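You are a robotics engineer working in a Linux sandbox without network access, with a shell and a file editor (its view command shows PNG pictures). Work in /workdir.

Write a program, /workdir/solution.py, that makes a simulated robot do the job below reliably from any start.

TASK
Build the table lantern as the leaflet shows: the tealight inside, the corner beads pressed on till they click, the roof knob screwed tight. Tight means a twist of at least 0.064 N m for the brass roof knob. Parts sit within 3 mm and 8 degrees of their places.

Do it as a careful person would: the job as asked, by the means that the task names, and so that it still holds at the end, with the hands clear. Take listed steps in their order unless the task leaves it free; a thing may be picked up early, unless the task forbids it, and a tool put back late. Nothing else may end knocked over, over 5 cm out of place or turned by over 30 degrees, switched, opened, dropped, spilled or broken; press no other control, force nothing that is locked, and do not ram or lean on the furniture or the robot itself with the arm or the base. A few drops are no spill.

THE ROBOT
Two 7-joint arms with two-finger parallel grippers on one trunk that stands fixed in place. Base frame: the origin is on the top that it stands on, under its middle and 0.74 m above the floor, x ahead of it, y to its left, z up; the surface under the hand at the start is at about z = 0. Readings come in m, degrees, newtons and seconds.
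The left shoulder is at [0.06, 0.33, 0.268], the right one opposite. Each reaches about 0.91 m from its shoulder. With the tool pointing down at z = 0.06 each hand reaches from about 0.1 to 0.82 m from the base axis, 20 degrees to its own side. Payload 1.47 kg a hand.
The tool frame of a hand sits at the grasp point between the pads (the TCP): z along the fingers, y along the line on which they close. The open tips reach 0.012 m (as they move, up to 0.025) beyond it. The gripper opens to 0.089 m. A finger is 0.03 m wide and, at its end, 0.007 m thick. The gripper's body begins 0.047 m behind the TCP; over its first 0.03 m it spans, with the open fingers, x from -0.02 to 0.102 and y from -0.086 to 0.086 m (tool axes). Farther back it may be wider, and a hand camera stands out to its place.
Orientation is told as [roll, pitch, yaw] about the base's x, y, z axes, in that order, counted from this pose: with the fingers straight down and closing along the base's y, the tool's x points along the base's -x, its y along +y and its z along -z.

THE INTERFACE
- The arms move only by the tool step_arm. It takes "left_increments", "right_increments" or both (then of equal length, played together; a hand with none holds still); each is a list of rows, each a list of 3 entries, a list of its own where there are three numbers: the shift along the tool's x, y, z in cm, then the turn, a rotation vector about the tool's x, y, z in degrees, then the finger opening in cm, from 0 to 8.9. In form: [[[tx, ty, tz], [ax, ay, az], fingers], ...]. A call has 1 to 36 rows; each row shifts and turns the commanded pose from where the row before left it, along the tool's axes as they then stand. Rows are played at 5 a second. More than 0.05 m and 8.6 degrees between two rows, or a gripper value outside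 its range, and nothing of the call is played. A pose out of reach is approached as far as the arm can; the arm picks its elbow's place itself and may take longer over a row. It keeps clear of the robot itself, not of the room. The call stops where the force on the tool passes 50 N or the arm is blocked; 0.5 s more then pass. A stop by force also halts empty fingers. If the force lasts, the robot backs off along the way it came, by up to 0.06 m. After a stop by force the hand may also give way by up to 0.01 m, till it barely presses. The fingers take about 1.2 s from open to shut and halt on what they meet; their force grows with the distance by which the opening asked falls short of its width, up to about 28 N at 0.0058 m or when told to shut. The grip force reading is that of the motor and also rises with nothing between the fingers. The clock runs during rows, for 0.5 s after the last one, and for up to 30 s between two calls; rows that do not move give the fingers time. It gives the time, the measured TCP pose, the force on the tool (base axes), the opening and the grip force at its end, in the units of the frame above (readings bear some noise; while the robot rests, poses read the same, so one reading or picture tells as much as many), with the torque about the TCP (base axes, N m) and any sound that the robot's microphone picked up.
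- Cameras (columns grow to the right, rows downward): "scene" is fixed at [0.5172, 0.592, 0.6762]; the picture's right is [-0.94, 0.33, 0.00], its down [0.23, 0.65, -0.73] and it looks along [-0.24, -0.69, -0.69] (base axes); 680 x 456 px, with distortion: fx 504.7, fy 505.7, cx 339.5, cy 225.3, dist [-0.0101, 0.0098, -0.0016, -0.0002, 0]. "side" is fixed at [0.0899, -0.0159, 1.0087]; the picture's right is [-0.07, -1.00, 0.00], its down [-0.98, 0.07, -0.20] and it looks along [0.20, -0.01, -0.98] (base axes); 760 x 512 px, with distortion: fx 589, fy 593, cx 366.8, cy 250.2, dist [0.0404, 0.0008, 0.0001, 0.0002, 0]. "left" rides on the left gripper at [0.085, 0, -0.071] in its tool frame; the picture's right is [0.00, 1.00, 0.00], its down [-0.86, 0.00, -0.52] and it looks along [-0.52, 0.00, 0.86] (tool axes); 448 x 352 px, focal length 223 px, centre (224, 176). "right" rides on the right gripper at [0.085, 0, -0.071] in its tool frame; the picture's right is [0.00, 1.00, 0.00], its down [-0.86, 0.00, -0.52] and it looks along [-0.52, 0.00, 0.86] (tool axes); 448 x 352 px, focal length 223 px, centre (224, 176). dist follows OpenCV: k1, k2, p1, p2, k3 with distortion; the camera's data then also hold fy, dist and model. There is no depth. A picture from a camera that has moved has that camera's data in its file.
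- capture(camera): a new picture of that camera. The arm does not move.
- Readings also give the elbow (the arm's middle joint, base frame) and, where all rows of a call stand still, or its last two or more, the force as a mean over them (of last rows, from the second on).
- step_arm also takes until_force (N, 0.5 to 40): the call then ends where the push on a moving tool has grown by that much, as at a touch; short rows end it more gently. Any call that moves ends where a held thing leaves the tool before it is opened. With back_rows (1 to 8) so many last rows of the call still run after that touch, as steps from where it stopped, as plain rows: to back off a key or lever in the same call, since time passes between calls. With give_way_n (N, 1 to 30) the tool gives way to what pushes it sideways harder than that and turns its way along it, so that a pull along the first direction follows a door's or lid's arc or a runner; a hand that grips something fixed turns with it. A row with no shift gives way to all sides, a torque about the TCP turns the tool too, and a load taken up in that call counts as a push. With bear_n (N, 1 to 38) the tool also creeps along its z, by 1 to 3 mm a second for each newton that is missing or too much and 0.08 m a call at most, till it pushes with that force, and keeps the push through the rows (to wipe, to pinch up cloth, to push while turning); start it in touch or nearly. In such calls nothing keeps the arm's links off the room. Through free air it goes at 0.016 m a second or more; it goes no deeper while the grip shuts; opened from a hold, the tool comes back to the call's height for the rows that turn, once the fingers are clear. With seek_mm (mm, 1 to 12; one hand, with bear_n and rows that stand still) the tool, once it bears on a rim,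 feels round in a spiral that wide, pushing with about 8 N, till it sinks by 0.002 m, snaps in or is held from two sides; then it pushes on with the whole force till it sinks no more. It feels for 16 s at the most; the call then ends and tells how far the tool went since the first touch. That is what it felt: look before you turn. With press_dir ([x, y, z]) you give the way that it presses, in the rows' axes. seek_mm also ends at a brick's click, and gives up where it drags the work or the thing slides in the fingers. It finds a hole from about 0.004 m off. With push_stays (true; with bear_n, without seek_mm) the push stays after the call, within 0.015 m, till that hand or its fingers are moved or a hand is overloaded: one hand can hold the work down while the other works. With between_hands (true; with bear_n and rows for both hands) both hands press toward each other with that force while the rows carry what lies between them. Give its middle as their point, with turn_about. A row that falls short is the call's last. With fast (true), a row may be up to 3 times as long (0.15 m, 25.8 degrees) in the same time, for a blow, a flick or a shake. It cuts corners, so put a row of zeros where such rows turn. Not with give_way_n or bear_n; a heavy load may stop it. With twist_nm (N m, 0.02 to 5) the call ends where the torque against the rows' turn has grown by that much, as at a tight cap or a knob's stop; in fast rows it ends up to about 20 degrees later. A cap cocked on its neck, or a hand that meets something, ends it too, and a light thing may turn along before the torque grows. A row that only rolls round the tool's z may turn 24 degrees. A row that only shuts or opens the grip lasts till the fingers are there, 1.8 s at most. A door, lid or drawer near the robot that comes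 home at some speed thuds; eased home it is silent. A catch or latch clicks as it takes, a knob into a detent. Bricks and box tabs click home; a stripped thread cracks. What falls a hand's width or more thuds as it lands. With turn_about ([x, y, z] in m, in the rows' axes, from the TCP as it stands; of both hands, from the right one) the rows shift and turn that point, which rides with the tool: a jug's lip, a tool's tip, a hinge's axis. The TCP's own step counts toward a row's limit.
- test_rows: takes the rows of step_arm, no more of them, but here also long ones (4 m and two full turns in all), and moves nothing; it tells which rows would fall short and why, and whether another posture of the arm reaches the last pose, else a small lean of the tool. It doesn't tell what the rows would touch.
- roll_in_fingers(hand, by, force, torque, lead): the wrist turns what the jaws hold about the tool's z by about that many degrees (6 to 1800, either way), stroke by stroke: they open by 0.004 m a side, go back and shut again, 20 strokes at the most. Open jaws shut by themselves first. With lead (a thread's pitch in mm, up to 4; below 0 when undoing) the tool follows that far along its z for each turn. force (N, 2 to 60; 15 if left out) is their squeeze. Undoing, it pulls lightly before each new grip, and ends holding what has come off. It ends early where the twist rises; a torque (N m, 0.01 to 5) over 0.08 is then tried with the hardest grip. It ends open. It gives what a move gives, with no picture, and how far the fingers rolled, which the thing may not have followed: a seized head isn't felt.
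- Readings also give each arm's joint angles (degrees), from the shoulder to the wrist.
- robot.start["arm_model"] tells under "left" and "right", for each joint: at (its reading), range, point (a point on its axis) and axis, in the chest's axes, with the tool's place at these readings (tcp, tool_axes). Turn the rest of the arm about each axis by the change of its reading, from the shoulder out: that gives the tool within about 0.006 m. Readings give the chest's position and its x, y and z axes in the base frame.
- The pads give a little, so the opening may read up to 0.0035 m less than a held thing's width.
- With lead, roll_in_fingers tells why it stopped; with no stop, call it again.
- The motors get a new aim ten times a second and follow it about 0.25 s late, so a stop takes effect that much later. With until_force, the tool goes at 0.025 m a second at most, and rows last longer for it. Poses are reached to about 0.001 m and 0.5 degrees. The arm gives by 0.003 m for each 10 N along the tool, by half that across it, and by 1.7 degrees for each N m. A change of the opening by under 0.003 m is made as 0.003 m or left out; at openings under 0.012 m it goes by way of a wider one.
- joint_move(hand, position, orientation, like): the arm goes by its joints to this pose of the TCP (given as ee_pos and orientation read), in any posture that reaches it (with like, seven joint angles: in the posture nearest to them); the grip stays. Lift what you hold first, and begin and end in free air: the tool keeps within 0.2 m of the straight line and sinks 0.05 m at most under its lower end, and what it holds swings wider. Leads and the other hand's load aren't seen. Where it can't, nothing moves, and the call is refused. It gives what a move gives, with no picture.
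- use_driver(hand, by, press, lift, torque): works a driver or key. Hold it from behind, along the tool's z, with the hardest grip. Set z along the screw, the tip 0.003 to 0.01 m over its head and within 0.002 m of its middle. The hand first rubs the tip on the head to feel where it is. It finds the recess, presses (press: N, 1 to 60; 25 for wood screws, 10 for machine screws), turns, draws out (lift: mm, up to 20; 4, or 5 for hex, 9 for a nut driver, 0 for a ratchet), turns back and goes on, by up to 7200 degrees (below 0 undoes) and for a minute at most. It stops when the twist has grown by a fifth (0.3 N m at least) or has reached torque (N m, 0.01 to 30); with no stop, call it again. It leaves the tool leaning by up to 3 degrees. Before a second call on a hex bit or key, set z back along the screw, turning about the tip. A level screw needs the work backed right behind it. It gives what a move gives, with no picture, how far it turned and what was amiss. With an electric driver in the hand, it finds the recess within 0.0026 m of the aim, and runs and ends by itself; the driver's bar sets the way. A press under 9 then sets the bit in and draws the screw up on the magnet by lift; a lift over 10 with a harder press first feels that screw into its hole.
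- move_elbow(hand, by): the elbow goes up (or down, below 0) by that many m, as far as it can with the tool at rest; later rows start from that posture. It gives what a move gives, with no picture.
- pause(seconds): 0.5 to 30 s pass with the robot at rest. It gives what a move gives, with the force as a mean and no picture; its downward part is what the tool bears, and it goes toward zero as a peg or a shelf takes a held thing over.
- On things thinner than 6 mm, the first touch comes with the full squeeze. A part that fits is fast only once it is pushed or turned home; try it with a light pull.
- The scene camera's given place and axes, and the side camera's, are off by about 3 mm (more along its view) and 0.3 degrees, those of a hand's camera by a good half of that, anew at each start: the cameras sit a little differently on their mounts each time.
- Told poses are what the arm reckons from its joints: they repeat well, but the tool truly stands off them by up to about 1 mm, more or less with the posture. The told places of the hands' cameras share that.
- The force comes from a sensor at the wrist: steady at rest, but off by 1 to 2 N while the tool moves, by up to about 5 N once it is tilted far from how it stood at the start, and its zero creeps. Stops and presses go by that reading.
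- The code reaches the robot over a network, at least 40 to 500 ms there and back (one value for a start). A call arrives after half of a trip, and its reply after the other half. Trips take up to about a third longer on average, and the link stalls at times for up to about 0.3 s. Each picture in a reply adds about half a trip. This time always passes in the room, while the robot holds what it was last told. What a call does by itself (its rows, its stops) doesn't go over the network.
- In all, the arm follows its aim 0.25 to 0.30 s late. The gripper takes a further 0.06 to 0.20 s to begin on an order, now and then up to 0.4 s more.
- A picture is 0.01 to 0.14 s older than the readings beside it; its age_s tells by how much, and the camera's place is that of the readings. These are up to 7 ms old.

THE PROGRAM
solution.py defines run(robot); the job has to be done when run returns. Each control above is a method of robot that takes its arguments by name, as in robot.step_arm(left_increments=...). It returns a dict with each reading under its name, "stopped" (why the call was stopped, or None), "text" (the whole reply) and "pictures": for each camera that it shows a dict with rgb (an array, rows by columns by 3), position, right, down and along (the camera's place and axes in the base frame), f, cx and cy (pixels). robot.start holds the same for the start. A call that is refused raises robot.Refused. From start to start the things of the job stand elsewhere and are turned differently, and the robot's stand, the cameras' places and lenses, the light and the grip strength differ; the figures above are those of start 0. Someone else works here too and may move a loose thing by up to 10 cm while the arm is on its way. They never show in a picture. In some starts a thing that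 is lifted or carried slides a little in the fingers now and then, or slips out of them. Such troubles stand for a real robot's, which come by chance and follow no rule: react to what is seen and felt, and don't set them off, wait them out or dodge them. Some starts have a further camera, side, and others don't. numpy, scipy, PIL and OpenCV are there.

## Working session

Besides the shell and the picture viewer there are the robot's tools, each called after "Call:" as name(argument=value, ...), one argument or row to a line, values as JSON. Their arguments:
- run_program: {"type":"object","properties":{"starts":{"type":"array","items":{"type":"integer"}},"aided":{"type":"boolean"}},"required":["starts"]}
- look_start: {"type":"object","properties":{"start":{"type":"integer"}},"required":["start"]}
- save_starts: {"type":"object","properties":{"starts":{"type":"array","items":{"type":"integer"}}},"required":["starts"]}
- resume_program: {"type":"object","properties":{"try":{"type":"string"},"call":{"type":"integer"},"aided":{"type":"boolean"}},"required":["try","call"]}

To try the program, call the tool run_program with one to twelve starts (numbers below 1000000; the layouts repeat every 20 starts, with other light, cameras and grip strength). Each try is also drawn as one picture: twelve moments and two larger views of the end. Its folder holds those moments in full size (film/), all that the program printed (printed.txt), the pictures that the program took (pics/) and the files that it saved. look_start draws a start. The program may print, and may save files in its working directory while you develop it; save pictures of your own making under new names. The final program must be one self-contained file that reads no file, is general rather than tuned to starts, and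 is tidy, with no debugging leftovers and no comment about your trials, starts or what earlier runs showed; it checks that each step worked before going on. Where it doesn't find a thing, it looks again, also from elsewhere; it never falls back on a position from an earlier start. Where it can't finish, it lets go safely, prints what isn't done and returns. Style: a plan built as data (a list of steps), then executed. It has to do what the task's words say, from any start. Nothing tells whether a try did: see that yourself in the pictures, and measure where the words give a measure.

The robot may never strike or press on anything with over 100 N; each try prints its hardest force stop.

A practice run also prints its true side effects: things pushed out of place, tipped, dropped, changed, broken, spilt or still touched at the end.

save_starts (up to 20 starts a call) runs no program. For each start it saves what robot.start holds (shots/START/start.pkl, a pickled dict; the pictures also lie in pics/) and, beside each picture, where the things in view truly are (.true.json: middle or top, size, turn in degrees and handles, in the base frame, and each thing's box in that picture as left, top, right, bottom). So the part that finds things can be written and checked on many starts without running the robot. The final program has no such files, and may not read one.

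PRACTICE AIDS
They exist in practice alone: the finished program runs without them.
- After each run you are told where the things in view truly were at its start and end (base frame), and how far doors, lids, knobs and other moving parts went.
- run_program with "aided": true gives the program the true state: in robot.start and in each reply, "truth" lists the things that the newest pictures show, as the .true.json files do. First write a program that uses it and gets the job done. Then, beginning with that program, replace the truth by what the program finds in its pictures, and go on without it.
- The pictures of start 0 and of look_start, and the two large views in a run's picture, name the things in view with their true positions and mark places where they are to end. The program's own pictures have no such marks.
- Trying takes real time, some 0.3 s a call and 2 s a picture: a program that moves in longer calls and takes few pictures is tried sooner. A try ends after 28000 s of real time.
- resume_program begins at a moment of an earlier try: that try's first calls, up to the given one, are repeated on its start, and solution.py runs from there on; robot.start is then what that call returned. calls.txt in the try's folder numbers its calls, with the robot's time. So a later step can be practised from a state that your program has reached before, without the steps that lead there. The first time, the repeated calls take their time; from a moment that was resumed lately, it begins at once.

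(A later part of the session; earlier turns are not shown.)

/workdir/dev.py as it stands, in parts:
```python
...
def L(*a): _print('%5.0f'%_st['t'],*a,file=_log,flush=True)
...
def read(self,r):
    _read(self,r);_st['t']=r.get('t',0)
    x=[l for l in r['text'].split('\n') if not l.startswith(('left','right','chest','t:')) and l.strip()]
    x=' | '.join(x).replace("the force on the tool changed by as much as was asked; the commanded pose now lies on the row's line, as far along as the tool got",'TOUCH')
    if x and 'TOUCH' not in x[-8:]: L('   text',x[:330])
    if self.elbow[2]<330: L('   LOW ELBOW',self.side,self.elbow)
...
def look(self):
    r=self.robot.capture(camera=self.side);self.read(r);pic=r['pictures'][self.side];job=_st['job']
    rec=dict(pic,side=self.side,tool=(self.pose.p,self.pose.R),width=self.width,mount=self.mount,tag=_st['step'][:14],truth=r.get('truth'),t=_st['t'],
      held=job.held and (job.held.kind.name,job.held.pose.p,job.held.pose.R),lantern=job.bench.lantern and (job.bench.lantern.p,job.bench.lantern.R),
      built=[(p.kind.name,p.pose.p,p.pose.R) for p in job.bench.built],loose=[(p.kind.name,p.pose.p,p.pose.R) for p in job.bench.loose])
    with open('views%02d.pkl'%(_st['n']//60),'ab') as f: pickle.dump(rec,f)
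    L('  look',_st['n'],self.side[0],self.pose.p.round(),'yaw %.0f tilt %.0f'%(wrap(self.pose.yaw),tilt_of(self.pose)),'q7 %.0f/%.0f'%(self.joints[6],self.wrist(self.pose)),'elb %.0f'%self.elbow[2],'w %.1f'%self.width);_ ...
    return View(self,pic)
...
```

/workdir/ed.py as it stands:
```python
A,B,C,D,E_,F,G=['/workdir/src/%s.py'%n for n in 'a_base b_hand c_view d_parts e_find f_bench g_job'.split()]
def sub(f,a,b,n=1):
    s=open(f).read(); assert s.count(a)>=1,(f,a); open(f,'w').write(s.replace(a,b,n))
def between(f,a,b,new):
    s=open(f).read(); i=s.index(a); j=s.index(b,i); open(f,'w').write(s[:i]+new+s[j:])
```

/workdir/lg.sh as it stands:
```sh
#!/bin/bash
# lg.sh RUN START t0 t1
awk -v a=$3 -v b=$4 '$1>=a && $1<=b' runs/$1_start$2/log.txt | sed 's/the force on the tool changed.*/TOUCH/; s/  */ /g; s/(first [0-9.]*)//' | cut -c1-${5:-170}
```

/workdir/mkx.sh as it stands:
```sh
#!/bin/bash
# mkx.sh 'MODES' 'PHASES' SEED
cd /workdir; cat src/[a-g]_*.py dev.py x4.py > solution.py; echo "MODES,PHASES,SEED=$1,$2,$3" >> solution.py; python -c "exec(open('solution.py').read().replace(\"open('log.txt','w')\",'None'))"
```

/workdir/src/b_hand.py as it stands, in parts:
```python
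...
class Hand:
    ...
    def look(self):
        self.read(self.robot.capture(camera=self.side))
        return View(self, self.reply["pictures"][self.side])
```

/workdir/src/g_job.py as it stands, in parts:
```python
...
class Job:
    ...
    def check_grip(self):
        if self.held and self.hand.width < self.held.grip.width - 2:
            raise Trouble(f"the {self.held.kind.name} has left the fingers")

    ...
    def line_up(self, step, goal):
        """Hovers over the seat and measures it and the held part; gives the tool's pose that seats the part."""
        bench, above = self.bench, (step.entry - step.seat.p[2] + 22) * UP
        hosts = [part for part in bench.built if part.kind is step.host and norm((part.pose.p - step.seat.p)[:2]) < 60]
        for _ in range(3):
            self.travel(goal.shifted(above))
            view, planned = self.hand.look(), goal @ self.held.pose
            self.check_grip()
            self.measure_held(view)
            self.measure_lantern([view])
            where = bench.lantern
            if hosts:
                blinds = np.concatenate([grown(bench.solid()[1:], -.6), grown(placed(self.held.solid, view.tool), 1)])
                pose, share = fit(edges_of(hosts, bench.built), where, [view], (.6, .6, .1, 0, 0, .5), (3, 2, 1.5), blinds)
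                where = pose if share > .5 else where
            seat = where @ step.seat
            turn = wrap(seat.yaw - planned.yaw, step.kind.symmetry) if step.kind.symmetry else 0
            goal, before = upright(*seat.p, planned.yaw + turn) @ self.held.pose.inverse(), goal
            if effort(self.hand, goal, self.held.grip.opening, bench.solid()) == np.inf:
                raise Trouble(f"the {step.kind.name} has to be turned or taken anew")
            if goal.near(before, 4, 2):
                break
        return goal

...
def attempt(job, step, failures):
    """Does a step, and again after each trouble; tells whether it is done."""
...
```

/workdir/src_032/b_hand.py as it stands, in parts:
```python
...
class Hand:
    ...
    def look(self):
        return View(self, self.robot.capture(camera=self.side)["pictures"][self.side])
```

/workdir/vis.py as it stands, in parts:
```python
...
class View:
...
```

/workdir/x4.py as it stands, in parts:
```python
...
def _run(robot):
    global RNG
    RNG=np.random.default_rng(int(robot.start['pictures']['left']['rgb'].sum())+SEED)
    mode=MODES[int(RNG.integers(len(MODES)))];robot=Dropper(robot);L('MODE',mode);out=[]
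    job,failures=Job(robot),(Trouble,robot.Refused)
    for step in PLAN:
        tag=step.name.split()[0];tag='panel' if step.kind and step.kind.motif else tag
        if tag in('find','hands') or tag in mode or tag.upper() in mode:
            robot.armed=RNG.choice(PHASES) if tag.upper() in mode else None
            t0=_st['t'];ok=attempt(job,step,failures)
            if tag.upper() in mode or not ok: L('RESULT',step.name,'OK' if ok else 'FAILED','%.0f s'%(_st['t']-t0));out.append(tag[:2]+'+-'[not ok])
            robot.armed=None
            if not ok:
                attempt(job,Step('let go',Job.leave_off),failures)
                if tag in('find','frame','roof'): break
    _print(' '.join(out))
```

Call:
run_program(
  starts=[0,1,2,3,4,5,6,7,8],
  aided=true,
)

```text
start 0: the program crashed; ended at 13 s after 9 calls; force stops 0; side effects: none; picture: runs/033_start0/film.png
truly, at the start (base frame, m): lantern base middle [0.319, 0.032, 0.066], turned -86.0 degrees; brass tealight dish middle [0.204, -0.095, 0.007], turned -164.0 degrees; tealight middle [0.352, -0.096, 0.009], turned 9.0 degrees; grooved post middle [0.478, 0.272, 0.062], turned 95.0 degrees; grooved post middle [0.483, 0.219, 0.062], turned -175.0 degrees; grooved post middle [0.487, 0.165, 0.062], turned 95.0 degrees; grooved post middle [0.492, 0.111, 0.062], turned -175.0 degrees; red window panel middle [0.494, -0.157, 0.052], turned -90.0 degrees; yellow window panel middle [0.414, -0.273, 0.052], turned -90.0 degrees; green window panel middle [0.494, -0.273, 0.052], turned -90.0 degrees; blue window panel middle [0.414, -0.157, 0.052], turned -90.0 degrees; square frame middle [0.31, 0.222, 0.019], turned -84.0 degrees; copper roof middle [0.226, -0.233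, 0.029], turned 30.0 degrees; white corner bead middle [0.499, 0.033, 0.008], turned 75.0 degrees; white corner bead middle [0.447, -0.049, 0.008], turned -39.0 degrees; white corner bead middle [0.189, 0.039, 0.008], turned 111.0 degrees
truly, at the end (base frame, m): lantern base middle [0.319, 0.032, 0.066], turned -86.0 degrees; brass tealight dish middle [0.204, -0.095, 0.007], turned -164.0 degrees; tealight middle [0.352, -0.096, 0.009], turned 9.0 degrees; grooved post middle [0.478, 0.272, 0.062], turned 95.0 degrees; grooved post middle [0.483, 0.219, 0.062], turned -175.0 degrees; grooved post middle [0.487, 0.165, 0.062], turned 95.0 degrees; grooved post middle [0.492, 0.111, 0.062], turned -175.0 degrees; red window panel middle [0.494, -0.157, 0.052], turned -90.0 degrees; yellow window panel middle [0.414, -0.273, 0.052], turned -90.0 degrees; green window panel middle [0.494, -0.273, 0.052], turned -90.0 degrees; blue window panel middle [0.414, -0.157, 0.052], turned -90.0 degrees; square frame middle [0.31, 0.222, 0.019], turned -84.0 degrees; copper roof middle [0.226, -0.233, 0.029], turned 30.0 degrees; white corner bead middle [0.499, 0.033, 0.008], turned 75.0 degrees; white corner bead middle [0.447, -0.049, 0.008], turned -39.0 degrees; white corner bead middle [0.189, 0.039, 0.008], turned 111.0 degrees
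CRASH KeyError('left_orientation') (251, 'read')

start 1: the program crashed; ended at 15 s after 9 calls; force stops 0; side effects: none; picture: runs/033_start1/film.png
truly, at the start (base frame, m): lantern base middle [0.331, 0.036, 0.066], turned -100.0 degrees; brass tealight dish middle [0.316, -0.155, 0.007], turned 72.0 degrees; tealight middle [0.089, -0.012, 0.009], turned 70.0 degrees; grooved post middle [0.475, 0.262, 0.062], turned 89.0 degrees; grooved post middle [0.474, 0.208, 0.062], turned 179.0 degrees; grooved post middle [0.473, 0.154, 0.062], turned 89.0 degrees; grooved post middle [0.473, 0.1, 0.062], turned 179.0 degrees; red window panel middle [0.494, -0.157, 0.052], turned -90.0 degrees; yellow window panel middle [0.414, -0.273, 0.052], turned -90.0 degrees; green window panel middle [0.494, -0.273, 0.052], turned -90.0 degrees; blue window panel middle [0.414, -0.157, 0.052], turned -90.0 degrees; square frame middle [0.296, 0.237, 0.019], turned -83.0 degrees; copper roof middle [0.255, -0.255, 0.029], turned 9.0 degrees; white corner bead middle [0.403, 0.203, 0.008], turned 38.0 degrees; white corner bead middle [0.272, -0.074, 0.008], turned -171.0 degrees; white corner bead middle [0.346, -0.097, 0.008], turned 172.0 degrees
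truly, at the end (base frame, m): lantern base middle [0.331, 0.036, 0.066], turned -100.0 degrees; brass tealight dish middle [0.316, -0.155, 0.007], turned 72.0 degrees; tealight middle [0.089, -0.012, 0.009], turned 70.0 degrees; grooved post middle [0.475, 0.262, 0.062], turned 89.0 degrees; grooved post middle [0.474, 0.208, 0.062], turned 179.0 degrees; grooved post middle [0.473, 0.154, 0.062], turned 89.0 degrees; grooved post middle [0.473, 0.1, 0.062], turned 179.0 degrees; red window panel middle [0.494, -0.157, 0.052], turned -90.0 degrees; yellow window panel middle [0.414, -0.273, 0.052], turned -90.0 degrees; green window panel middle [0.494, -0.273, 0.052], turned -90.0 degrees; blue window panel middle [0.414, -0.157, 0.052], turned -90.0 degrees; square frame middle [0.296, 0.237, 0.019], turned -83.0 degrees; copper roof middle [0.255, -0.255, 0.029], turned 9.0 degrees; white corner bead middle [0.403, 0.203, 0.008], turned 38.0 degrees; white corner bead middle [0.272, -0.074, 0.008], turned -171.0 degrees; white corner bead middle [0.346, -0.097, 0.008], turned 172.0 degrees
CRASH KeyError('left_orientation') (251, 'read')

start 2: the program crashed; ended at 14 s after 9 calls; force stops 0; side effects: none; picture: runs/033_start2/film.png
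truly, at the start (base frame, m): lantern base middle [0.344, -0.007, 0.066], turned -6.0 degrees; brass tealight dish middle [0.105, -0.195, 0.007], turned 109.0 degrees; tealight middle [0.337, -0.367, 0.009], turned -35.0 degrees; grooved post middle [0.479, 0.246, 0.062], turned 86.0 degrees; grooved post middle [0.475, 0.192, 0.062], turned 176.0 degrees; grooved post middle [0.472, 0.138, 0.062], turned 86.0 degrees; grooved post middle [0.468, 0.084, 0.062], turned 176.0 degrees; red window panel middle [0.494, -0.157, 0.052], turned -90.0 degrees; yellow window panel middle [0.414, -0.273, 0.052], turned -90.0 degrees; green window panel middle [0.494, -0.273, 0.052], turned -90.0 degrees; blue window panel middle [0.414, -0.157, 0.052], turned -90.0 degrees; square frame middle [0.207, 0.2, 0.019], turned -67.0 degrees; copper roof middle [0.629, -0.289, 0.029], turned -92.0 degrees; white corner bead middle [0.569, 0.34, 0.008], turned -61.0 degrees; white corner bead middle [0.481, -0.056, 0.008], turned -101.0 degrees; white corner bead middle [0.242, -0.131, 0.008], turned -113.0 degrees
truly, at the end (base frame, m): lantern base middle [0.344, -0.007, 0.066], turned -6.0 degrees; brass tealight dish middle [0.105, -0.195, 0.007], turned 109.0 degrees; tealight middle [0.337, -0.367, 0.009], turned -35.0 degrees; grooved post middle [0.479, 0.246, 0.062], turned 86.0 degrees; grooved post middle [0.475, 0.192, 0.062], turned 176.0 degrees; grooved post middle [0.472, 0.138, 0.062], turned 86.0 degrees; grooved post middle [0.468, 0.084, 0.062], turned 176.0 degrees; red window panel middle [0.494, -0.157, 0.052], turned -90.0 degrees; yellow window panel middle [0.414, -0.273, 0.052], turned -90.0 degrees; green window panel middle [0.494, -0.273, 0.052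], turned -90.0 degrees; blue window panel middle [0.414, -0.157, 0.052], turned -90.0 degrees; square frame middle [0.207, 0.2, 0.019], turned -67.0 degrees; copper roof middle [0.629, -0.289, 0.029], turned -92.0 degrees; white corner bead middle [0.569, 0.34, 0.008], turned -61.0 degrees; white corner bead middle [0.481, -0.056, 0.008], turned -101.0 degrees; white corner bead middle [0.242, -0.131, 0.008], turned -113.0 degrees
CRASH KeyError('left_orientation') (251, 'read')

start 3: the program crashed; ended at 14 s after 9 calls; force stops 0; side effects: none; picture: runs/033_start3/film.png
truly, at the start (base frame, m): lantern base middle [0.347, -0.103, 0.066], turned -91.0 degrees; brass tealight dish middle [0.21, -0.205, 0.007], turned -144.0 degrees; tealight middle [0.312, -0.246, 0.009], turned 57.0 degrees; grooved post middle [0.481, 0.18, 0.062], turned 84.0 degrees; grooved post middle [0.475, 0.126, 0.062], turned 174.0 degrees; grooved post middle [0.47, 0.072, 0.062], turned 84.0 degrees; grooved post middle [0.464, 0.019, 0.062], turned 174.0 degrees; red window panel middle [0.477, -0.3, 0.052], turned -90.0 degrees; yellow window panel middle [0.396, -0.415, 0.052], turned -90.0 degrees; green window panel middle [0.476, -0.416, 0.052], turned -90.0 degrees; blue window panel middle [0.397, -0.299, 0.052], turned -90.0 degrees; square frame middle [0.237, 0.081, 0.019], turned -63.0 degrees; copper roof middle [0.177, -0.458, 0.029], turned 5.0 degrees; white corner bead middle [0.502, -0.035, 0.008], turned 78.0 degrees; white corner bead middle [0.23, -0.063, 0.008], turned -104.0 degrees; white corner bead middle [0.594, -0.388, 0.008], turned -37.0 degrees
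truly, at the end (base frame, m): lantern base middle [0.347, -0.103, 0.066], turned -91.0 degrees; brass tealight dish middle [0.21, -0.205, 0.007], turned -144.0 degrees; tealight middle [0.312, -0.246, 0.009], turned 57.0 degrees; grooved post middle [0.481, 0.18, 0.062], turned 84.0 degrees; grooved post middle [0.475, 0.126, 0.062], turned 174.0 degrees; grooved post middle [0.47, 0.072, 0.062], turned 84.0 degrees; grooved post middle [0.464, 0.019, 0.062], turned 174.0 degrees; red window panel middle [0.477, -0.3, 0.052], turned -90.0 degrees; yellow window panel middle [0.396, -0.415, 0.052], turned -90.0 degrees; green window panel middle [0.476, -0.416, 0.052], turned -90.0 degrees; blue window panel middle [0.397, -0.299, 0.052], turned -90.0 degrees; square frame middle [0.237, 0.081, 0.019], turned -63.0 degrees; copper roof middle [0.177, -0.458, 0.029], turned 5.0 degrees; white corner bead middle [0.23, -0.063, 0.008], turned -104.0 degrees; white corner bead middle [0.594, -0.388, 0.008], turned -37.0 degrees; white corner bead middle [0.198, -0.308, 0.008], turned 106.0 degrees
CRASH KeyError('left_orientation') (251, 'read')

start 4: the program crashed; ended at 14 s after 9 calls; force stops 0; side effects: none; picture: runs/033_start4/film.png
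truly, at the start (base frame, m): lantern base middle [0.253, -0.306, 0.066], turned 95.0 degrees; brass tealight dish middle [0.446, -0.616, 0.007], turned -101.0 degrees; tealight middle [0.251, -0.502, 0.009], turned -35.0 degrees; grooved post middle [0.469, -0.004, 0.062], turned 92.0 degrees; grooved post middle [0.471, -0.057, 0.062], turned -178.0 degrees; grooved post middle [0.473, -0.111, 0.062], turned 92.0 degrees; grooved post middle [0.475, -0.165, 0.062], turned -178.0 degrees; red window panel middle [0.494, -0.397, 0.052], turned -88.0 degrees; yellow window panel middle [0.419, -0.516, 0.052], turned -88.0 degrees; green window panel middle [0.498, -0.513, 0.052], turned -88.0 degrees; blue window panel middle [0.414, -0.4, 0.052], turned -88.0 degrees; square frame middle [0.294, -0.053, 0.019], turned -103.0 degrees; copper roof middle [0.138, -0.507, 0.029], turned 83.0 degrees; white corner bead middle [0.431, -0.242, 0.008], turned -151.0 degrees; white corner bead middle [0.36, -0.469, 0.008], turned 142.0 degrees; white corner bead middle [0.387, -0.269, 0.008], turned -5.0 degrees
truly, at the end (base frame, m): lantern base middle [0.253, -0.306, 0.066], turned 95.0 degrees; brass tealight dish middle [0.446, -0.616, 0.007], turned -101.0 degrees; tealight middle [0.251, -0.502, 0.009], turned -35.0 degrees; grooved post middle [0.469, -0.004, 0.062], turned 92.0 degrees; grooved post middle [0.471, -0.057, 0.062], turned -178.0 degrees; grooved post middle [0.473, -0.111, 0.062], turned 92.0 degrees; grooved post middle [0.475, -0.165, 0.062], turned -178.0 degrees; red window panel middle [0.494, -0.397, 0.052], turned -88.0 degrees; yellow window panel middle [0.419, -0.516, 0.052], turned -88.0 degrees; green window panel middle [0.498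, -0.513, 0.052], turned -88.0 degrees; blue window panel middle [0.414, -0.4, 0.052], turned -88.0 degrees; square frame middle [0.294, -0.053, 0.019], turned -103.0 degrees; copper roof middle [0.138, -0.507, 0.029], turned 83.0 degrees; white corner bead middle [0.431, -0.242, 0.008], turned -151.0 degrees; white corner bead middle [0.36, -0.469, 0.008], turned 142.0 degrees; white corner bead middle [0.387, -0.269, 0.008], turned -5.0 degrees
CRASH KeyError('left_orientation') (251, 'read')

start 5: the program crashed; ended at 13 s after 9 calls; force stops 0; side effects: none; picture: runs/033_start5/film.png
truly, at the start (base frame, m): lantern base middle [0.359, 0.003, 0.066], turned -77.0 degrees; brass tealight dish middle [0.184, -0.058, 0.007], turned 141.0 degrees; tealight middle [0.481, 0.035, 0.009], turned -103.0 degrees; grooved post middle [0.463, 0.299, 0.062], turned 94.0 degrees; grooved post middle [0.467, 0.245, 0.062], turned -176.0 degrees; grooved post middle [0.471, 0.191, 0.062], turned 94.0 degrees; grooved post middle [0.474, 0.137, 0.062], turned -176.0 degrees; red window panel middle [0.474, -0.182, 0.052], turned -86.0 degrees; yellow window panel middle [0.403, -0.303, 0.052], turned -86.0 degrees; green window panel middle [0.483, -0.297, 0.052], turned -86.0 degrees; blue window panel middle [0.394, -0.188, 0.052], turned -86.0 degrees; square frame middle [0.33, 0.223, 0.019], turned -77.0 degrees; copper roof middle [0.221, -0.333, 0.029], turned -120.0 degrees; white corner bead middle [0.308, 0.34, 0.008], turned 159.0 degrees; white corner bead middle [0.496, -0.032, 0.008], turned -86.0 degrees; white corner bead middle [0.173, 0.186, 0.008], turned -51.0 degrees
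truly, at the end (base frame, m): lantern base middle [0.359, 0.003, 0.066], turned -77.0 degrees; brass tealight dish middle [0.184, -0.058, 0.007], turned 141.0 degrees; tealight middle [0.481, 0.035, 0.009], turned -103.0 degrees; grooved post middle [0.463, 0.299, 0.062], turned 94.0 degrees; grooved post middle [0.467, 0.245, 0.062], turned -176.0 degrees; grooved post middle [0.471, 0.191, 0.062], turned 94.0 degrees; grooved post middle [0.474, 0.137, 0.062], turned -176.0 degrees; red window panel middle [0.474, -0.182, 0.052], turned -86.0 degrees; yellow window panel middle [0.403, -0.303, 0.052], turned -86.0 degrees; green window panel middle [0.483, -0.297, 0.052], turned -86.0 degrees; blue window panel middle [0.394, -0.188, 0.052], turned -86.0 degrees; square frame middle [0.33, 0.223, 0.019], turned -77.0 degrees; copper roof middle [0.221, -0.333, 0.029], turned -120.0 degrees; white corner bead middle [0.308, 0.34, 0.008], turned 159.0 degrees; white corner bead middle [0.496, -0.032, 0.008], turned -86.0 degrees; white corner bead middle [0.173, 0.186, 0.008], turned -51.0 degrees
CRASH KeyError('left_orientation') (251, 'read')

start 6: the program crashed; ended at 14 s after 9 calls; force stops 0; side effects: none; picture: runs/033_start6/film.png
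truly, at the start (base frame, m): lantern base middle [0.347, 0.01, 0.066], turned -90.0 degrees; brass tealight dish middle [0.289, -0.122, 0.007], turned 71.0 degrees; tealight middle [0.499, 0.001, 0.009], turned -69.0 degrees; grooved post middle [0.476, 0.275, 0.062], turned 89.0 degrees; grooved post middle [0.475, 0.221, 0.062], turned 179.0 degrees; grooved post middle [0.475, 0.167, 0.062], turned 89.0 degrees; grooved post middle [0.474, 0.113, 0.062], turned 179.0 degrees; red window panel middle [0.494, -0.157, 0.052], turned -90.0 degrees; yellow window panel middle [0.414, -0.273, 0.052], turned -90.0 degrees; green window panel middle [0.494, -0.273, 0.052], turned -90.0 degrees; blue window panel middle [0.414, -0.157, 0.052], turned -90.0 degrees; square frame middle [0.194, 0.196, 0.019], turned -123.0 degrees; copper roof middle [0.222, -0.327, 0.029], turned -44.0 degrees; white corner bead middle [0.367, -0.119, 0.008], turned 101.0 degrees; white corner bead middle [0.447, -0.061, 0.008], turned 6.0 degrees; white corner bead middle [0.147, -0.053, 0.008], turned -157.0 degrees
truly, at the end (base frame, m): lantern base middle [0.347, 0.01, 0.066], turned -90.0 degrees; brass tealight dish middle [0.289, -0.122, 0.007], turned 71.0 degrees; tealight middle [0.499, 0.001, 0.009], turned -69.0 degrees; grooved post middle [0.476, 0.275, 0.062], turned 89.0 degrees; grooved post middle [0.475, 0.221, 0.062], turned 179.0 degrees; grooved post middle [0.475, 0.167, 0.062], turned 89.0 degrees; grooved post middle [0.474, 0.113, 0.062], turned 179.0 degrees; red window panel middle [0.494, -0.157, 0.052], turned -90.0 degrees; yellow window panel middle [0.414, -0.273, 0.052], turned -90.0 degrees; green window panel middle [0.494, -0.273, 0.052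], turned -90.0 degrees; blue window panel middle [0.414, -0.157, 0.052], turned -90.0 degrees; square frame middle [0.194, 0.196, 0.019], turned -123.0 degrees; copper roof middle [0.222, -0.327, 0.029], turned -44.0 degrees; white corner bead middle [0.367, -0.119, 0.008], turned 101.0 degrees; white corner bead middle [0.447, -0.061, 0.008], turned 6.0 degrees; white corner bead middle [0.147, -0.053, 0.008], turned -157.0 degrees
CRASH KeyError('left_orientation') (251, 'read')

start 7: the program crashed; ended at 14 s after 9 calls; force stops 0; side effects: none; picture: runs/033_start7/film.png
truly, at the start (base frame, m): lantern base middle [0.35, 0.041, 0.066], turned -92.0 degrees; brass tealight dish middle [0.322, -0.075, 0.007], turned 163.0 degrees; tealight middle [0.221, -0.043, 0.009], turned -161.0 degrees; grooved post middle [0.445, 0.323, 0.062], turned 95.0 degrees; grooved post middle [0.451, 0.27, 0.062], turned -175.0 degrees; grooved post middle [0.456, 0.216, 0.062], turned 95.0 degrees; grooved post middle [0.461, 0.162, 0.062], turned -175.0 degrees; red window panel middle [0.494, -0.157, 0.052], turned -90.0 degrees; yellow window panel middle [0.414, -0.273, 0.052], turned -90.0 degrees; green window panel middle [0.494, -0.273, 0.052], turned -90.0 degrees; blue window panel middle [0.414, -0.157, 0.052], turned -90.0 degrees; square frame middle [0.319, 0.216, 0.019], turned -86.0 degrees; copper roof middle [0.292, -0.311, 0.029], turned -114.0 degrees; white corner bead middle [0.173, 0.143, 0.008], turned -147.0 degrees; white corner bead middle [0.502, 0.025, 0.008], turned 17.0 degrees; white corner bead middle [0.459, -0.017, 0.008], turned -37.0 degrees
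truly, at the end (base frame, m): lantern base middle [0.35, 0.041, 0.066], turned -92.0 degrees; brass tealight dish middle [0.322, -0.075, 0.007], turned 163.0 degrees; tealight middle [0.221, -0.043, 0.009], turned -161.0 degrees; grooved post middle [0.445, 0.323, 0.062], turned 95.0 degrees; grooved post middle [0.451, 0.27, 0.062], turned -175.0 degrees; grooved post middle [0.456, 0.216, 0.062], turned 95.0 degrees; grooved post middle [0.461, 0.162, 0.062], turned -175.0 degrees; red window panel middle [0.494, -0.157, 0.052], turned -90.0 degrees; yellow window panel middle [0.414, -0.273, 0.052], turned -90.0 degrees; green window panel middle [0.494, -0.273, 0.052], turned -90.0 degrees; blue window panel middle [0.414, -0.157, 0.052], turned -90.0 degrees; square frame middle [0.319, 0.216, 0.019], turned -86.0 degrees; copper roof middle [0.292, -0.311, 0.029], turned -114.0 degrees; white corner bead middle [0.173, 0.143, 0.008], turned -147.0 degrees; white corner bead middle [0.502, 0.025, 0.008], turned 17.0 degrees; white corner bead middle [0.459, -0.017, 0.008], turned -37.0 degrees
CRASH KeyError('left_orientation') (251, 'read')

start 8: the program crashed; ended at 14 s after 9 calls; force stops 0; side effects: none; picture: runs/033_start8/film.png
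truly, at the start (base frame, m): lantern base middle [0.387, -0.193, 0.066], turned 91.0 degrees; brass tealight dish middle [0.219, -0.165, 0.007], turned -31.0 degrees; tealight middle [0.348, -0.441, 0.009], turned -6.0 degrees; grooved post middle [0.474, 0.099, 0.062], turned 88.0 degrees; grooved post middle [0.472, 0.045, 0.062], turned 178.0 degrees; grooved post middle [0.471, -0.009, 0.062], turned 88.0 degrees; grooved post middle [0.469, -0.063, 0.062], turned 178.0 degrees; red window panel middle [0.494, -0.357, 0.052], turned -90.0 degrees; yellow window panel middle [0.415, -0.473, 0.052], turned -90.0 degrees; green window panel middle [0.494, -0.473, 0.052], turned -90.0 degrees; blue window panel middle [0.415, -0.357, 0.052], turned -90.0 degrees; square frame middle [0.261, -0.012, 0.019], turned -89.0 degrees; copper roof middle [0.162, -0.486, 0.029], turned -77.0 degrees; white corner bead middle [0.261, -0.354, 0.008], turned -65.0 degrees; white corner bead middle [0.489, -0.2, 0.008], turned -74.0 degrees; white corner bead middle [0.376, 0.052, 0.008], turned 148.0 degrees
truly, at the end (base frame, m): lantern base middle [0.387, -0.193, 0.066], turned 91.0 degrees; brass tealight dish middle [0.219, -0.165, 0.007], turned -31.0 degrees; tealight middle [0.348, -0.441, 0.009], turned -6.0 degrees; grooved post middle [0.474, 0.099, 0.062], turned 88.0 degrees; grooved post middle [0.472, 0.045, 0.062], turned 178.0 degrees; grooved post middle [0.471, -0.009, 0.062], turned 88.0 degrees; grooved post middle [0.469, -0.063, 0.062], turned 178.0 degrees; red window panel middle [0.494, -0.357, 0.052], turned -90.0 degrees; yellow window panel middle [0.415, -0.473, 0.052], turned -90.0 degrees; green window panel middle [0.494, -0.473,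 0.052], turned -90.0 degrees; blue window panel middle [0.415, -0.357, 0.052], turned -90.0 degrees; square frame middle [0.261, -0.012, 0.019], turned -89.0 degrees; copper roof middle [0.162, -0.486, 0.029], turned -77.0 degrees; white corner bead middle [0.261, -0.354, 0.008], turned -65.0 degrees; white corner bead middle [0.489, -0.2, 0.008], turned -74.0 degrees; white corner bead middle [0.376, 0.052, 0.008], turned 148.0 degrees
CRASH KeyError('left_orientation') (251, 'read')
```

```bash
cd /workdir && python - <<'EOF'
from ed import *
sub(B,'''        self.read(self.robot.capture(camera=self.side))
        return View(self, self.reply["pictures"][self.side])''','''        return View(self, self.robot.capture(camera=self.side)["pictures"][self.side])''')
sub('/workdir/dev.py',"self.read(r);pic=","pic=")
sub(G,'''goal @ self.held.pose
            self.check_grip()
''','''goal @ self.held.pose
''')
# in practice runs a crash in one step should not end the others
sub('/workdir/x4.py',"t0=_st['t'];ok=attempt(job,step,failures)","""t0=_st['t']
            try: ok=attempt(job,step,failures)
            except Exception:
                import traceback;L('!! CRASH',traceback.format_exc());ok=False""")
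EOF
./mkx.sh "['DISH TEALIGHT']" "['carry']" 1
```

```text
(no output)
```

Call:
run_program(
  starts=[0],
  aided=true,
)

```text
start 0: the program ran to its end; ended at 357 s after 211 calls; force stops 0; side effects: none; picture: runs/034_start0/film.png
truly, at the start (base frame, m): lantern base middle [0.319, 0.032, 0.066], turned -86.0 degrees; brass tealight dish middle [0.204, -0.095, 0.007], turned -164.0 degrees; tealight middle [0.352, -0.096, 0.009], turned 9.0 degrees; grooved post middle [0.478, 0.272, 0.062], turned 95.0 degrees; grooved post middle [0.483, 0.219, 0.062], turned -175.0 degrees; grooved post middle [0.487, 0.165, 0.062], turned 95.0 degrees; grooved post middle [0.492, 0.111, 0.062], turned -175.0 degrees; red window panel middle [0.494, -0.157, 0.052], turned -90.0 degrees; yellow window panel middle [0.414, -0.273, 0.052], turned -90.0 degrees; green window panel middle [0.494, -0.273, 0.052], turned -90.0 degrees; blue window panel middle [0.414, -0.157, 0.052], turned -90.0 degrees; square frame middle [0.31, 0.222, 0.019], turned -84.0 degrees; copper roof middle [0.226, -0.233, 0.029], turned 30.0 degrees; white corner bead middle [0.499, 0.033, 0.008], turned 75.0 degrees; white corner bead middle [0.447, -0.049, 0.008], turned -39.0 degrees; white corner bead middle [0.189, 0.039, 0.008], turned 111.0 degrees
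truly, at the end (base frame, m): lantern base middle [0.32, 0.033, 0.066], turned -86.0 degrees; brass tealight dish middle [0.321, 0.032, 0.021], turned 92.0 degrees; tealight middle [0.321, 0.032, 0.026], turned 63.0 degrees; grooved post middle [0.478, 0.272, 0.062], turned 95.0 degrees; grooved post middle [0.483, 0.219, 0.062], turned -175.0 degrees; grooved post middle [0.487, 0.165, 0.062], turned 95.0 degrees; grooved post middle [0.492, 0.111, 0.062], turned -175.0 degrees; red window panel middle [0.494, -0.157, 0.052], turned -90.0 degrees; yellow window panel middle [0.414, -0.273, 0.052], turned -90.0 degrees; green window panel middle [0.494, -0.273, 0.052], turned -90.0 degrees; blue window panel middle [0.414, -0.157, 0.052], turned -90.0 degrees; square frame middle [0.31, 0.222, 0.019], turned -84.0 degrees; copper roof middle [0.226, -0.233, 0.029], turned 30.0 degrees; white corner bead middle [0.499, 0.033, 0.008], turned 75.0 degrees; white corner bead middle [0.447, -0.049, 0.008], turned -39.0 degrees; white corner bead middle [0.189, 0.039, 0.008], turned 111.0 degrees
di+ te+
```

```bash
cd /workdir && ./lg.sh 034 0 50 2000 | grep -v " look \| find " | head -70
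```

```text
 73 lantern [319.6 31.84 0.01 0.07 -0.03 4.21] share 0.92  [ 0.7 0.13 0.05 -0.06 0. -0. ] 
 87 part dish [-1.18 -1.21 0. ] share 0.95  
 93 part dish [-0.15 -0.16 0. ] share 0.93  
 99 DROP dish carry row 8 [226. -76. 184.]
 104 !! dish into the base: the dish has left the fingers
 117 locate 2 dish c[248.4 -76.7 6.5] lean 0 z[0. 0. 1.] y[-0. 1. 0.] share 1.00  cpu 1.1
 160 locate 4 dish c[247.2 -76.2 5.8] lean 0 z[0. 0. 1.] y[-0. 1. 0.] share 0.93  cpu 1.5
 160 == dish into the base
 160 choose ('r', 'dish c[247.2 -76.2 5.8] lean 0 z[0. 0. 1.] y[-0. 1. 0.] ', 'tilt 0') cpu 0.2
 172 part dish [-0.74 0.02 0. ] share 0.95  
 178 part dish [-0.41 -0.33 0. ] share 0.90  
 191 held [ 0.06 0.31 0.17 -0. 0.05 -0. ] share 0.93  
 191 lantern [319.36 31.68 -0.29 0.09 0.02 4.17] share 0.86  
 191 host shift [ 0. -0. -0.] 0.84765625
 194 lower -0.5 off [-0.15 -0.25] F [-0.1, 0.0, -0.5] () stop
 198 seat [1.] 
 198 RESULT dish into the base OK 159 s
 198 == tealight into the dish
 198 choose ('r', 'tealight c[351.7 -97.2 8.5] lean 0 z[0. 0. 1.] y[-0. 1. 0.] ', 'tilt 0') cpu 0.2
 206 part tealight [0.3 0.99 0. ] share 0.60  
 212 part tealight [-0.29 -0.43 0. ] share 0.85  
 218 DROP tealight carry row 1 [333. -1. 190.]
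 222 !! tealight into the dish: the tealight has left the fingers
 236 locate 2 tealight c[343.7 -44.1 17.5] lean 0 z[0. 0. 1.] y[-0. 1. 0.] share 0.54  cpu 1.0
 277 locate 4 tealight c[343.1 -45.2 17.7] lean 0 z[0. 0. 1.] y[-0. 1. 0.] share 0.82  cpu 1.9
 277 == tealight into the dish
 277 choose ('r', 'tealight c[343.1 -45.2 17.7] lean 0 z[0. 0. 1.] y[-0. 1. 0.] ', 'tilt 10') cpu 0.4
 287 part tealight [0.27 0.57 0. ] share 0.82  
 292 part tealight [-0.07 0.9 0. ] share 0.53  
 309 held [-0.16 0.02 -0.55 0. -0.62 0. ] share 0.54  
 312 lower 8.7 off [ 0.32 -0.22] F [0.5, 0.1, -0.2] () stop
 315 set_down [ 340. -340. 0. 0. 0. -30.] 
 315 choose ('r', 'tealight c[ 340. -340. 8.5] lean 0 z[0. 0. 1.] y[0.5 0.87 0. ] ', 'tilt 0') cpu 0.1
 316 part tealight [-0.7 9.07 30. ] share 0.62  
 316 choose ('r', 'tealight c[ 343.9 -331.8 8.5] lean 0 z[0. 0. 1.] y[-0. 1. 0.] ', 'tilt 0') cpu 0.1
 318 part tealight [0.05 0. 0. ] share 0.57  
 323 part tealight [ 0.2 -0.14 0. ] share 0.88  
 338 held [-0.53 0.42 0.75 -0. -0.01 0. ] share 0.89  
 338 lantern [320.72 31.62 -1.32 -0.02 0.06 4.13] share 0.88  
 338 host shift [ 0. -0. -0.] 0.0
 341 lower 0.8 off [-0.04 -0.66] F [-0.3, 0.1, 0.8] () stop
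 345 seat [0.96] 
 345 RESULT tealight into the dish OK 147 s
 345 == hands clear
 352 LOW ELBOW right [-107.1 -569. 327.9]
 354 do move_elbow [ 141.3 -640.1 378.9] w 55.9
 356 real 271 s cpu 22 route 2
```

```bash
cd /workdir && ./mkx.sh "['dish POST','post PANEL FRAME','post FRAME BEAD ROOF KNOB']" "['lift','carry','carry']" 1
```

```text
(no output)
```

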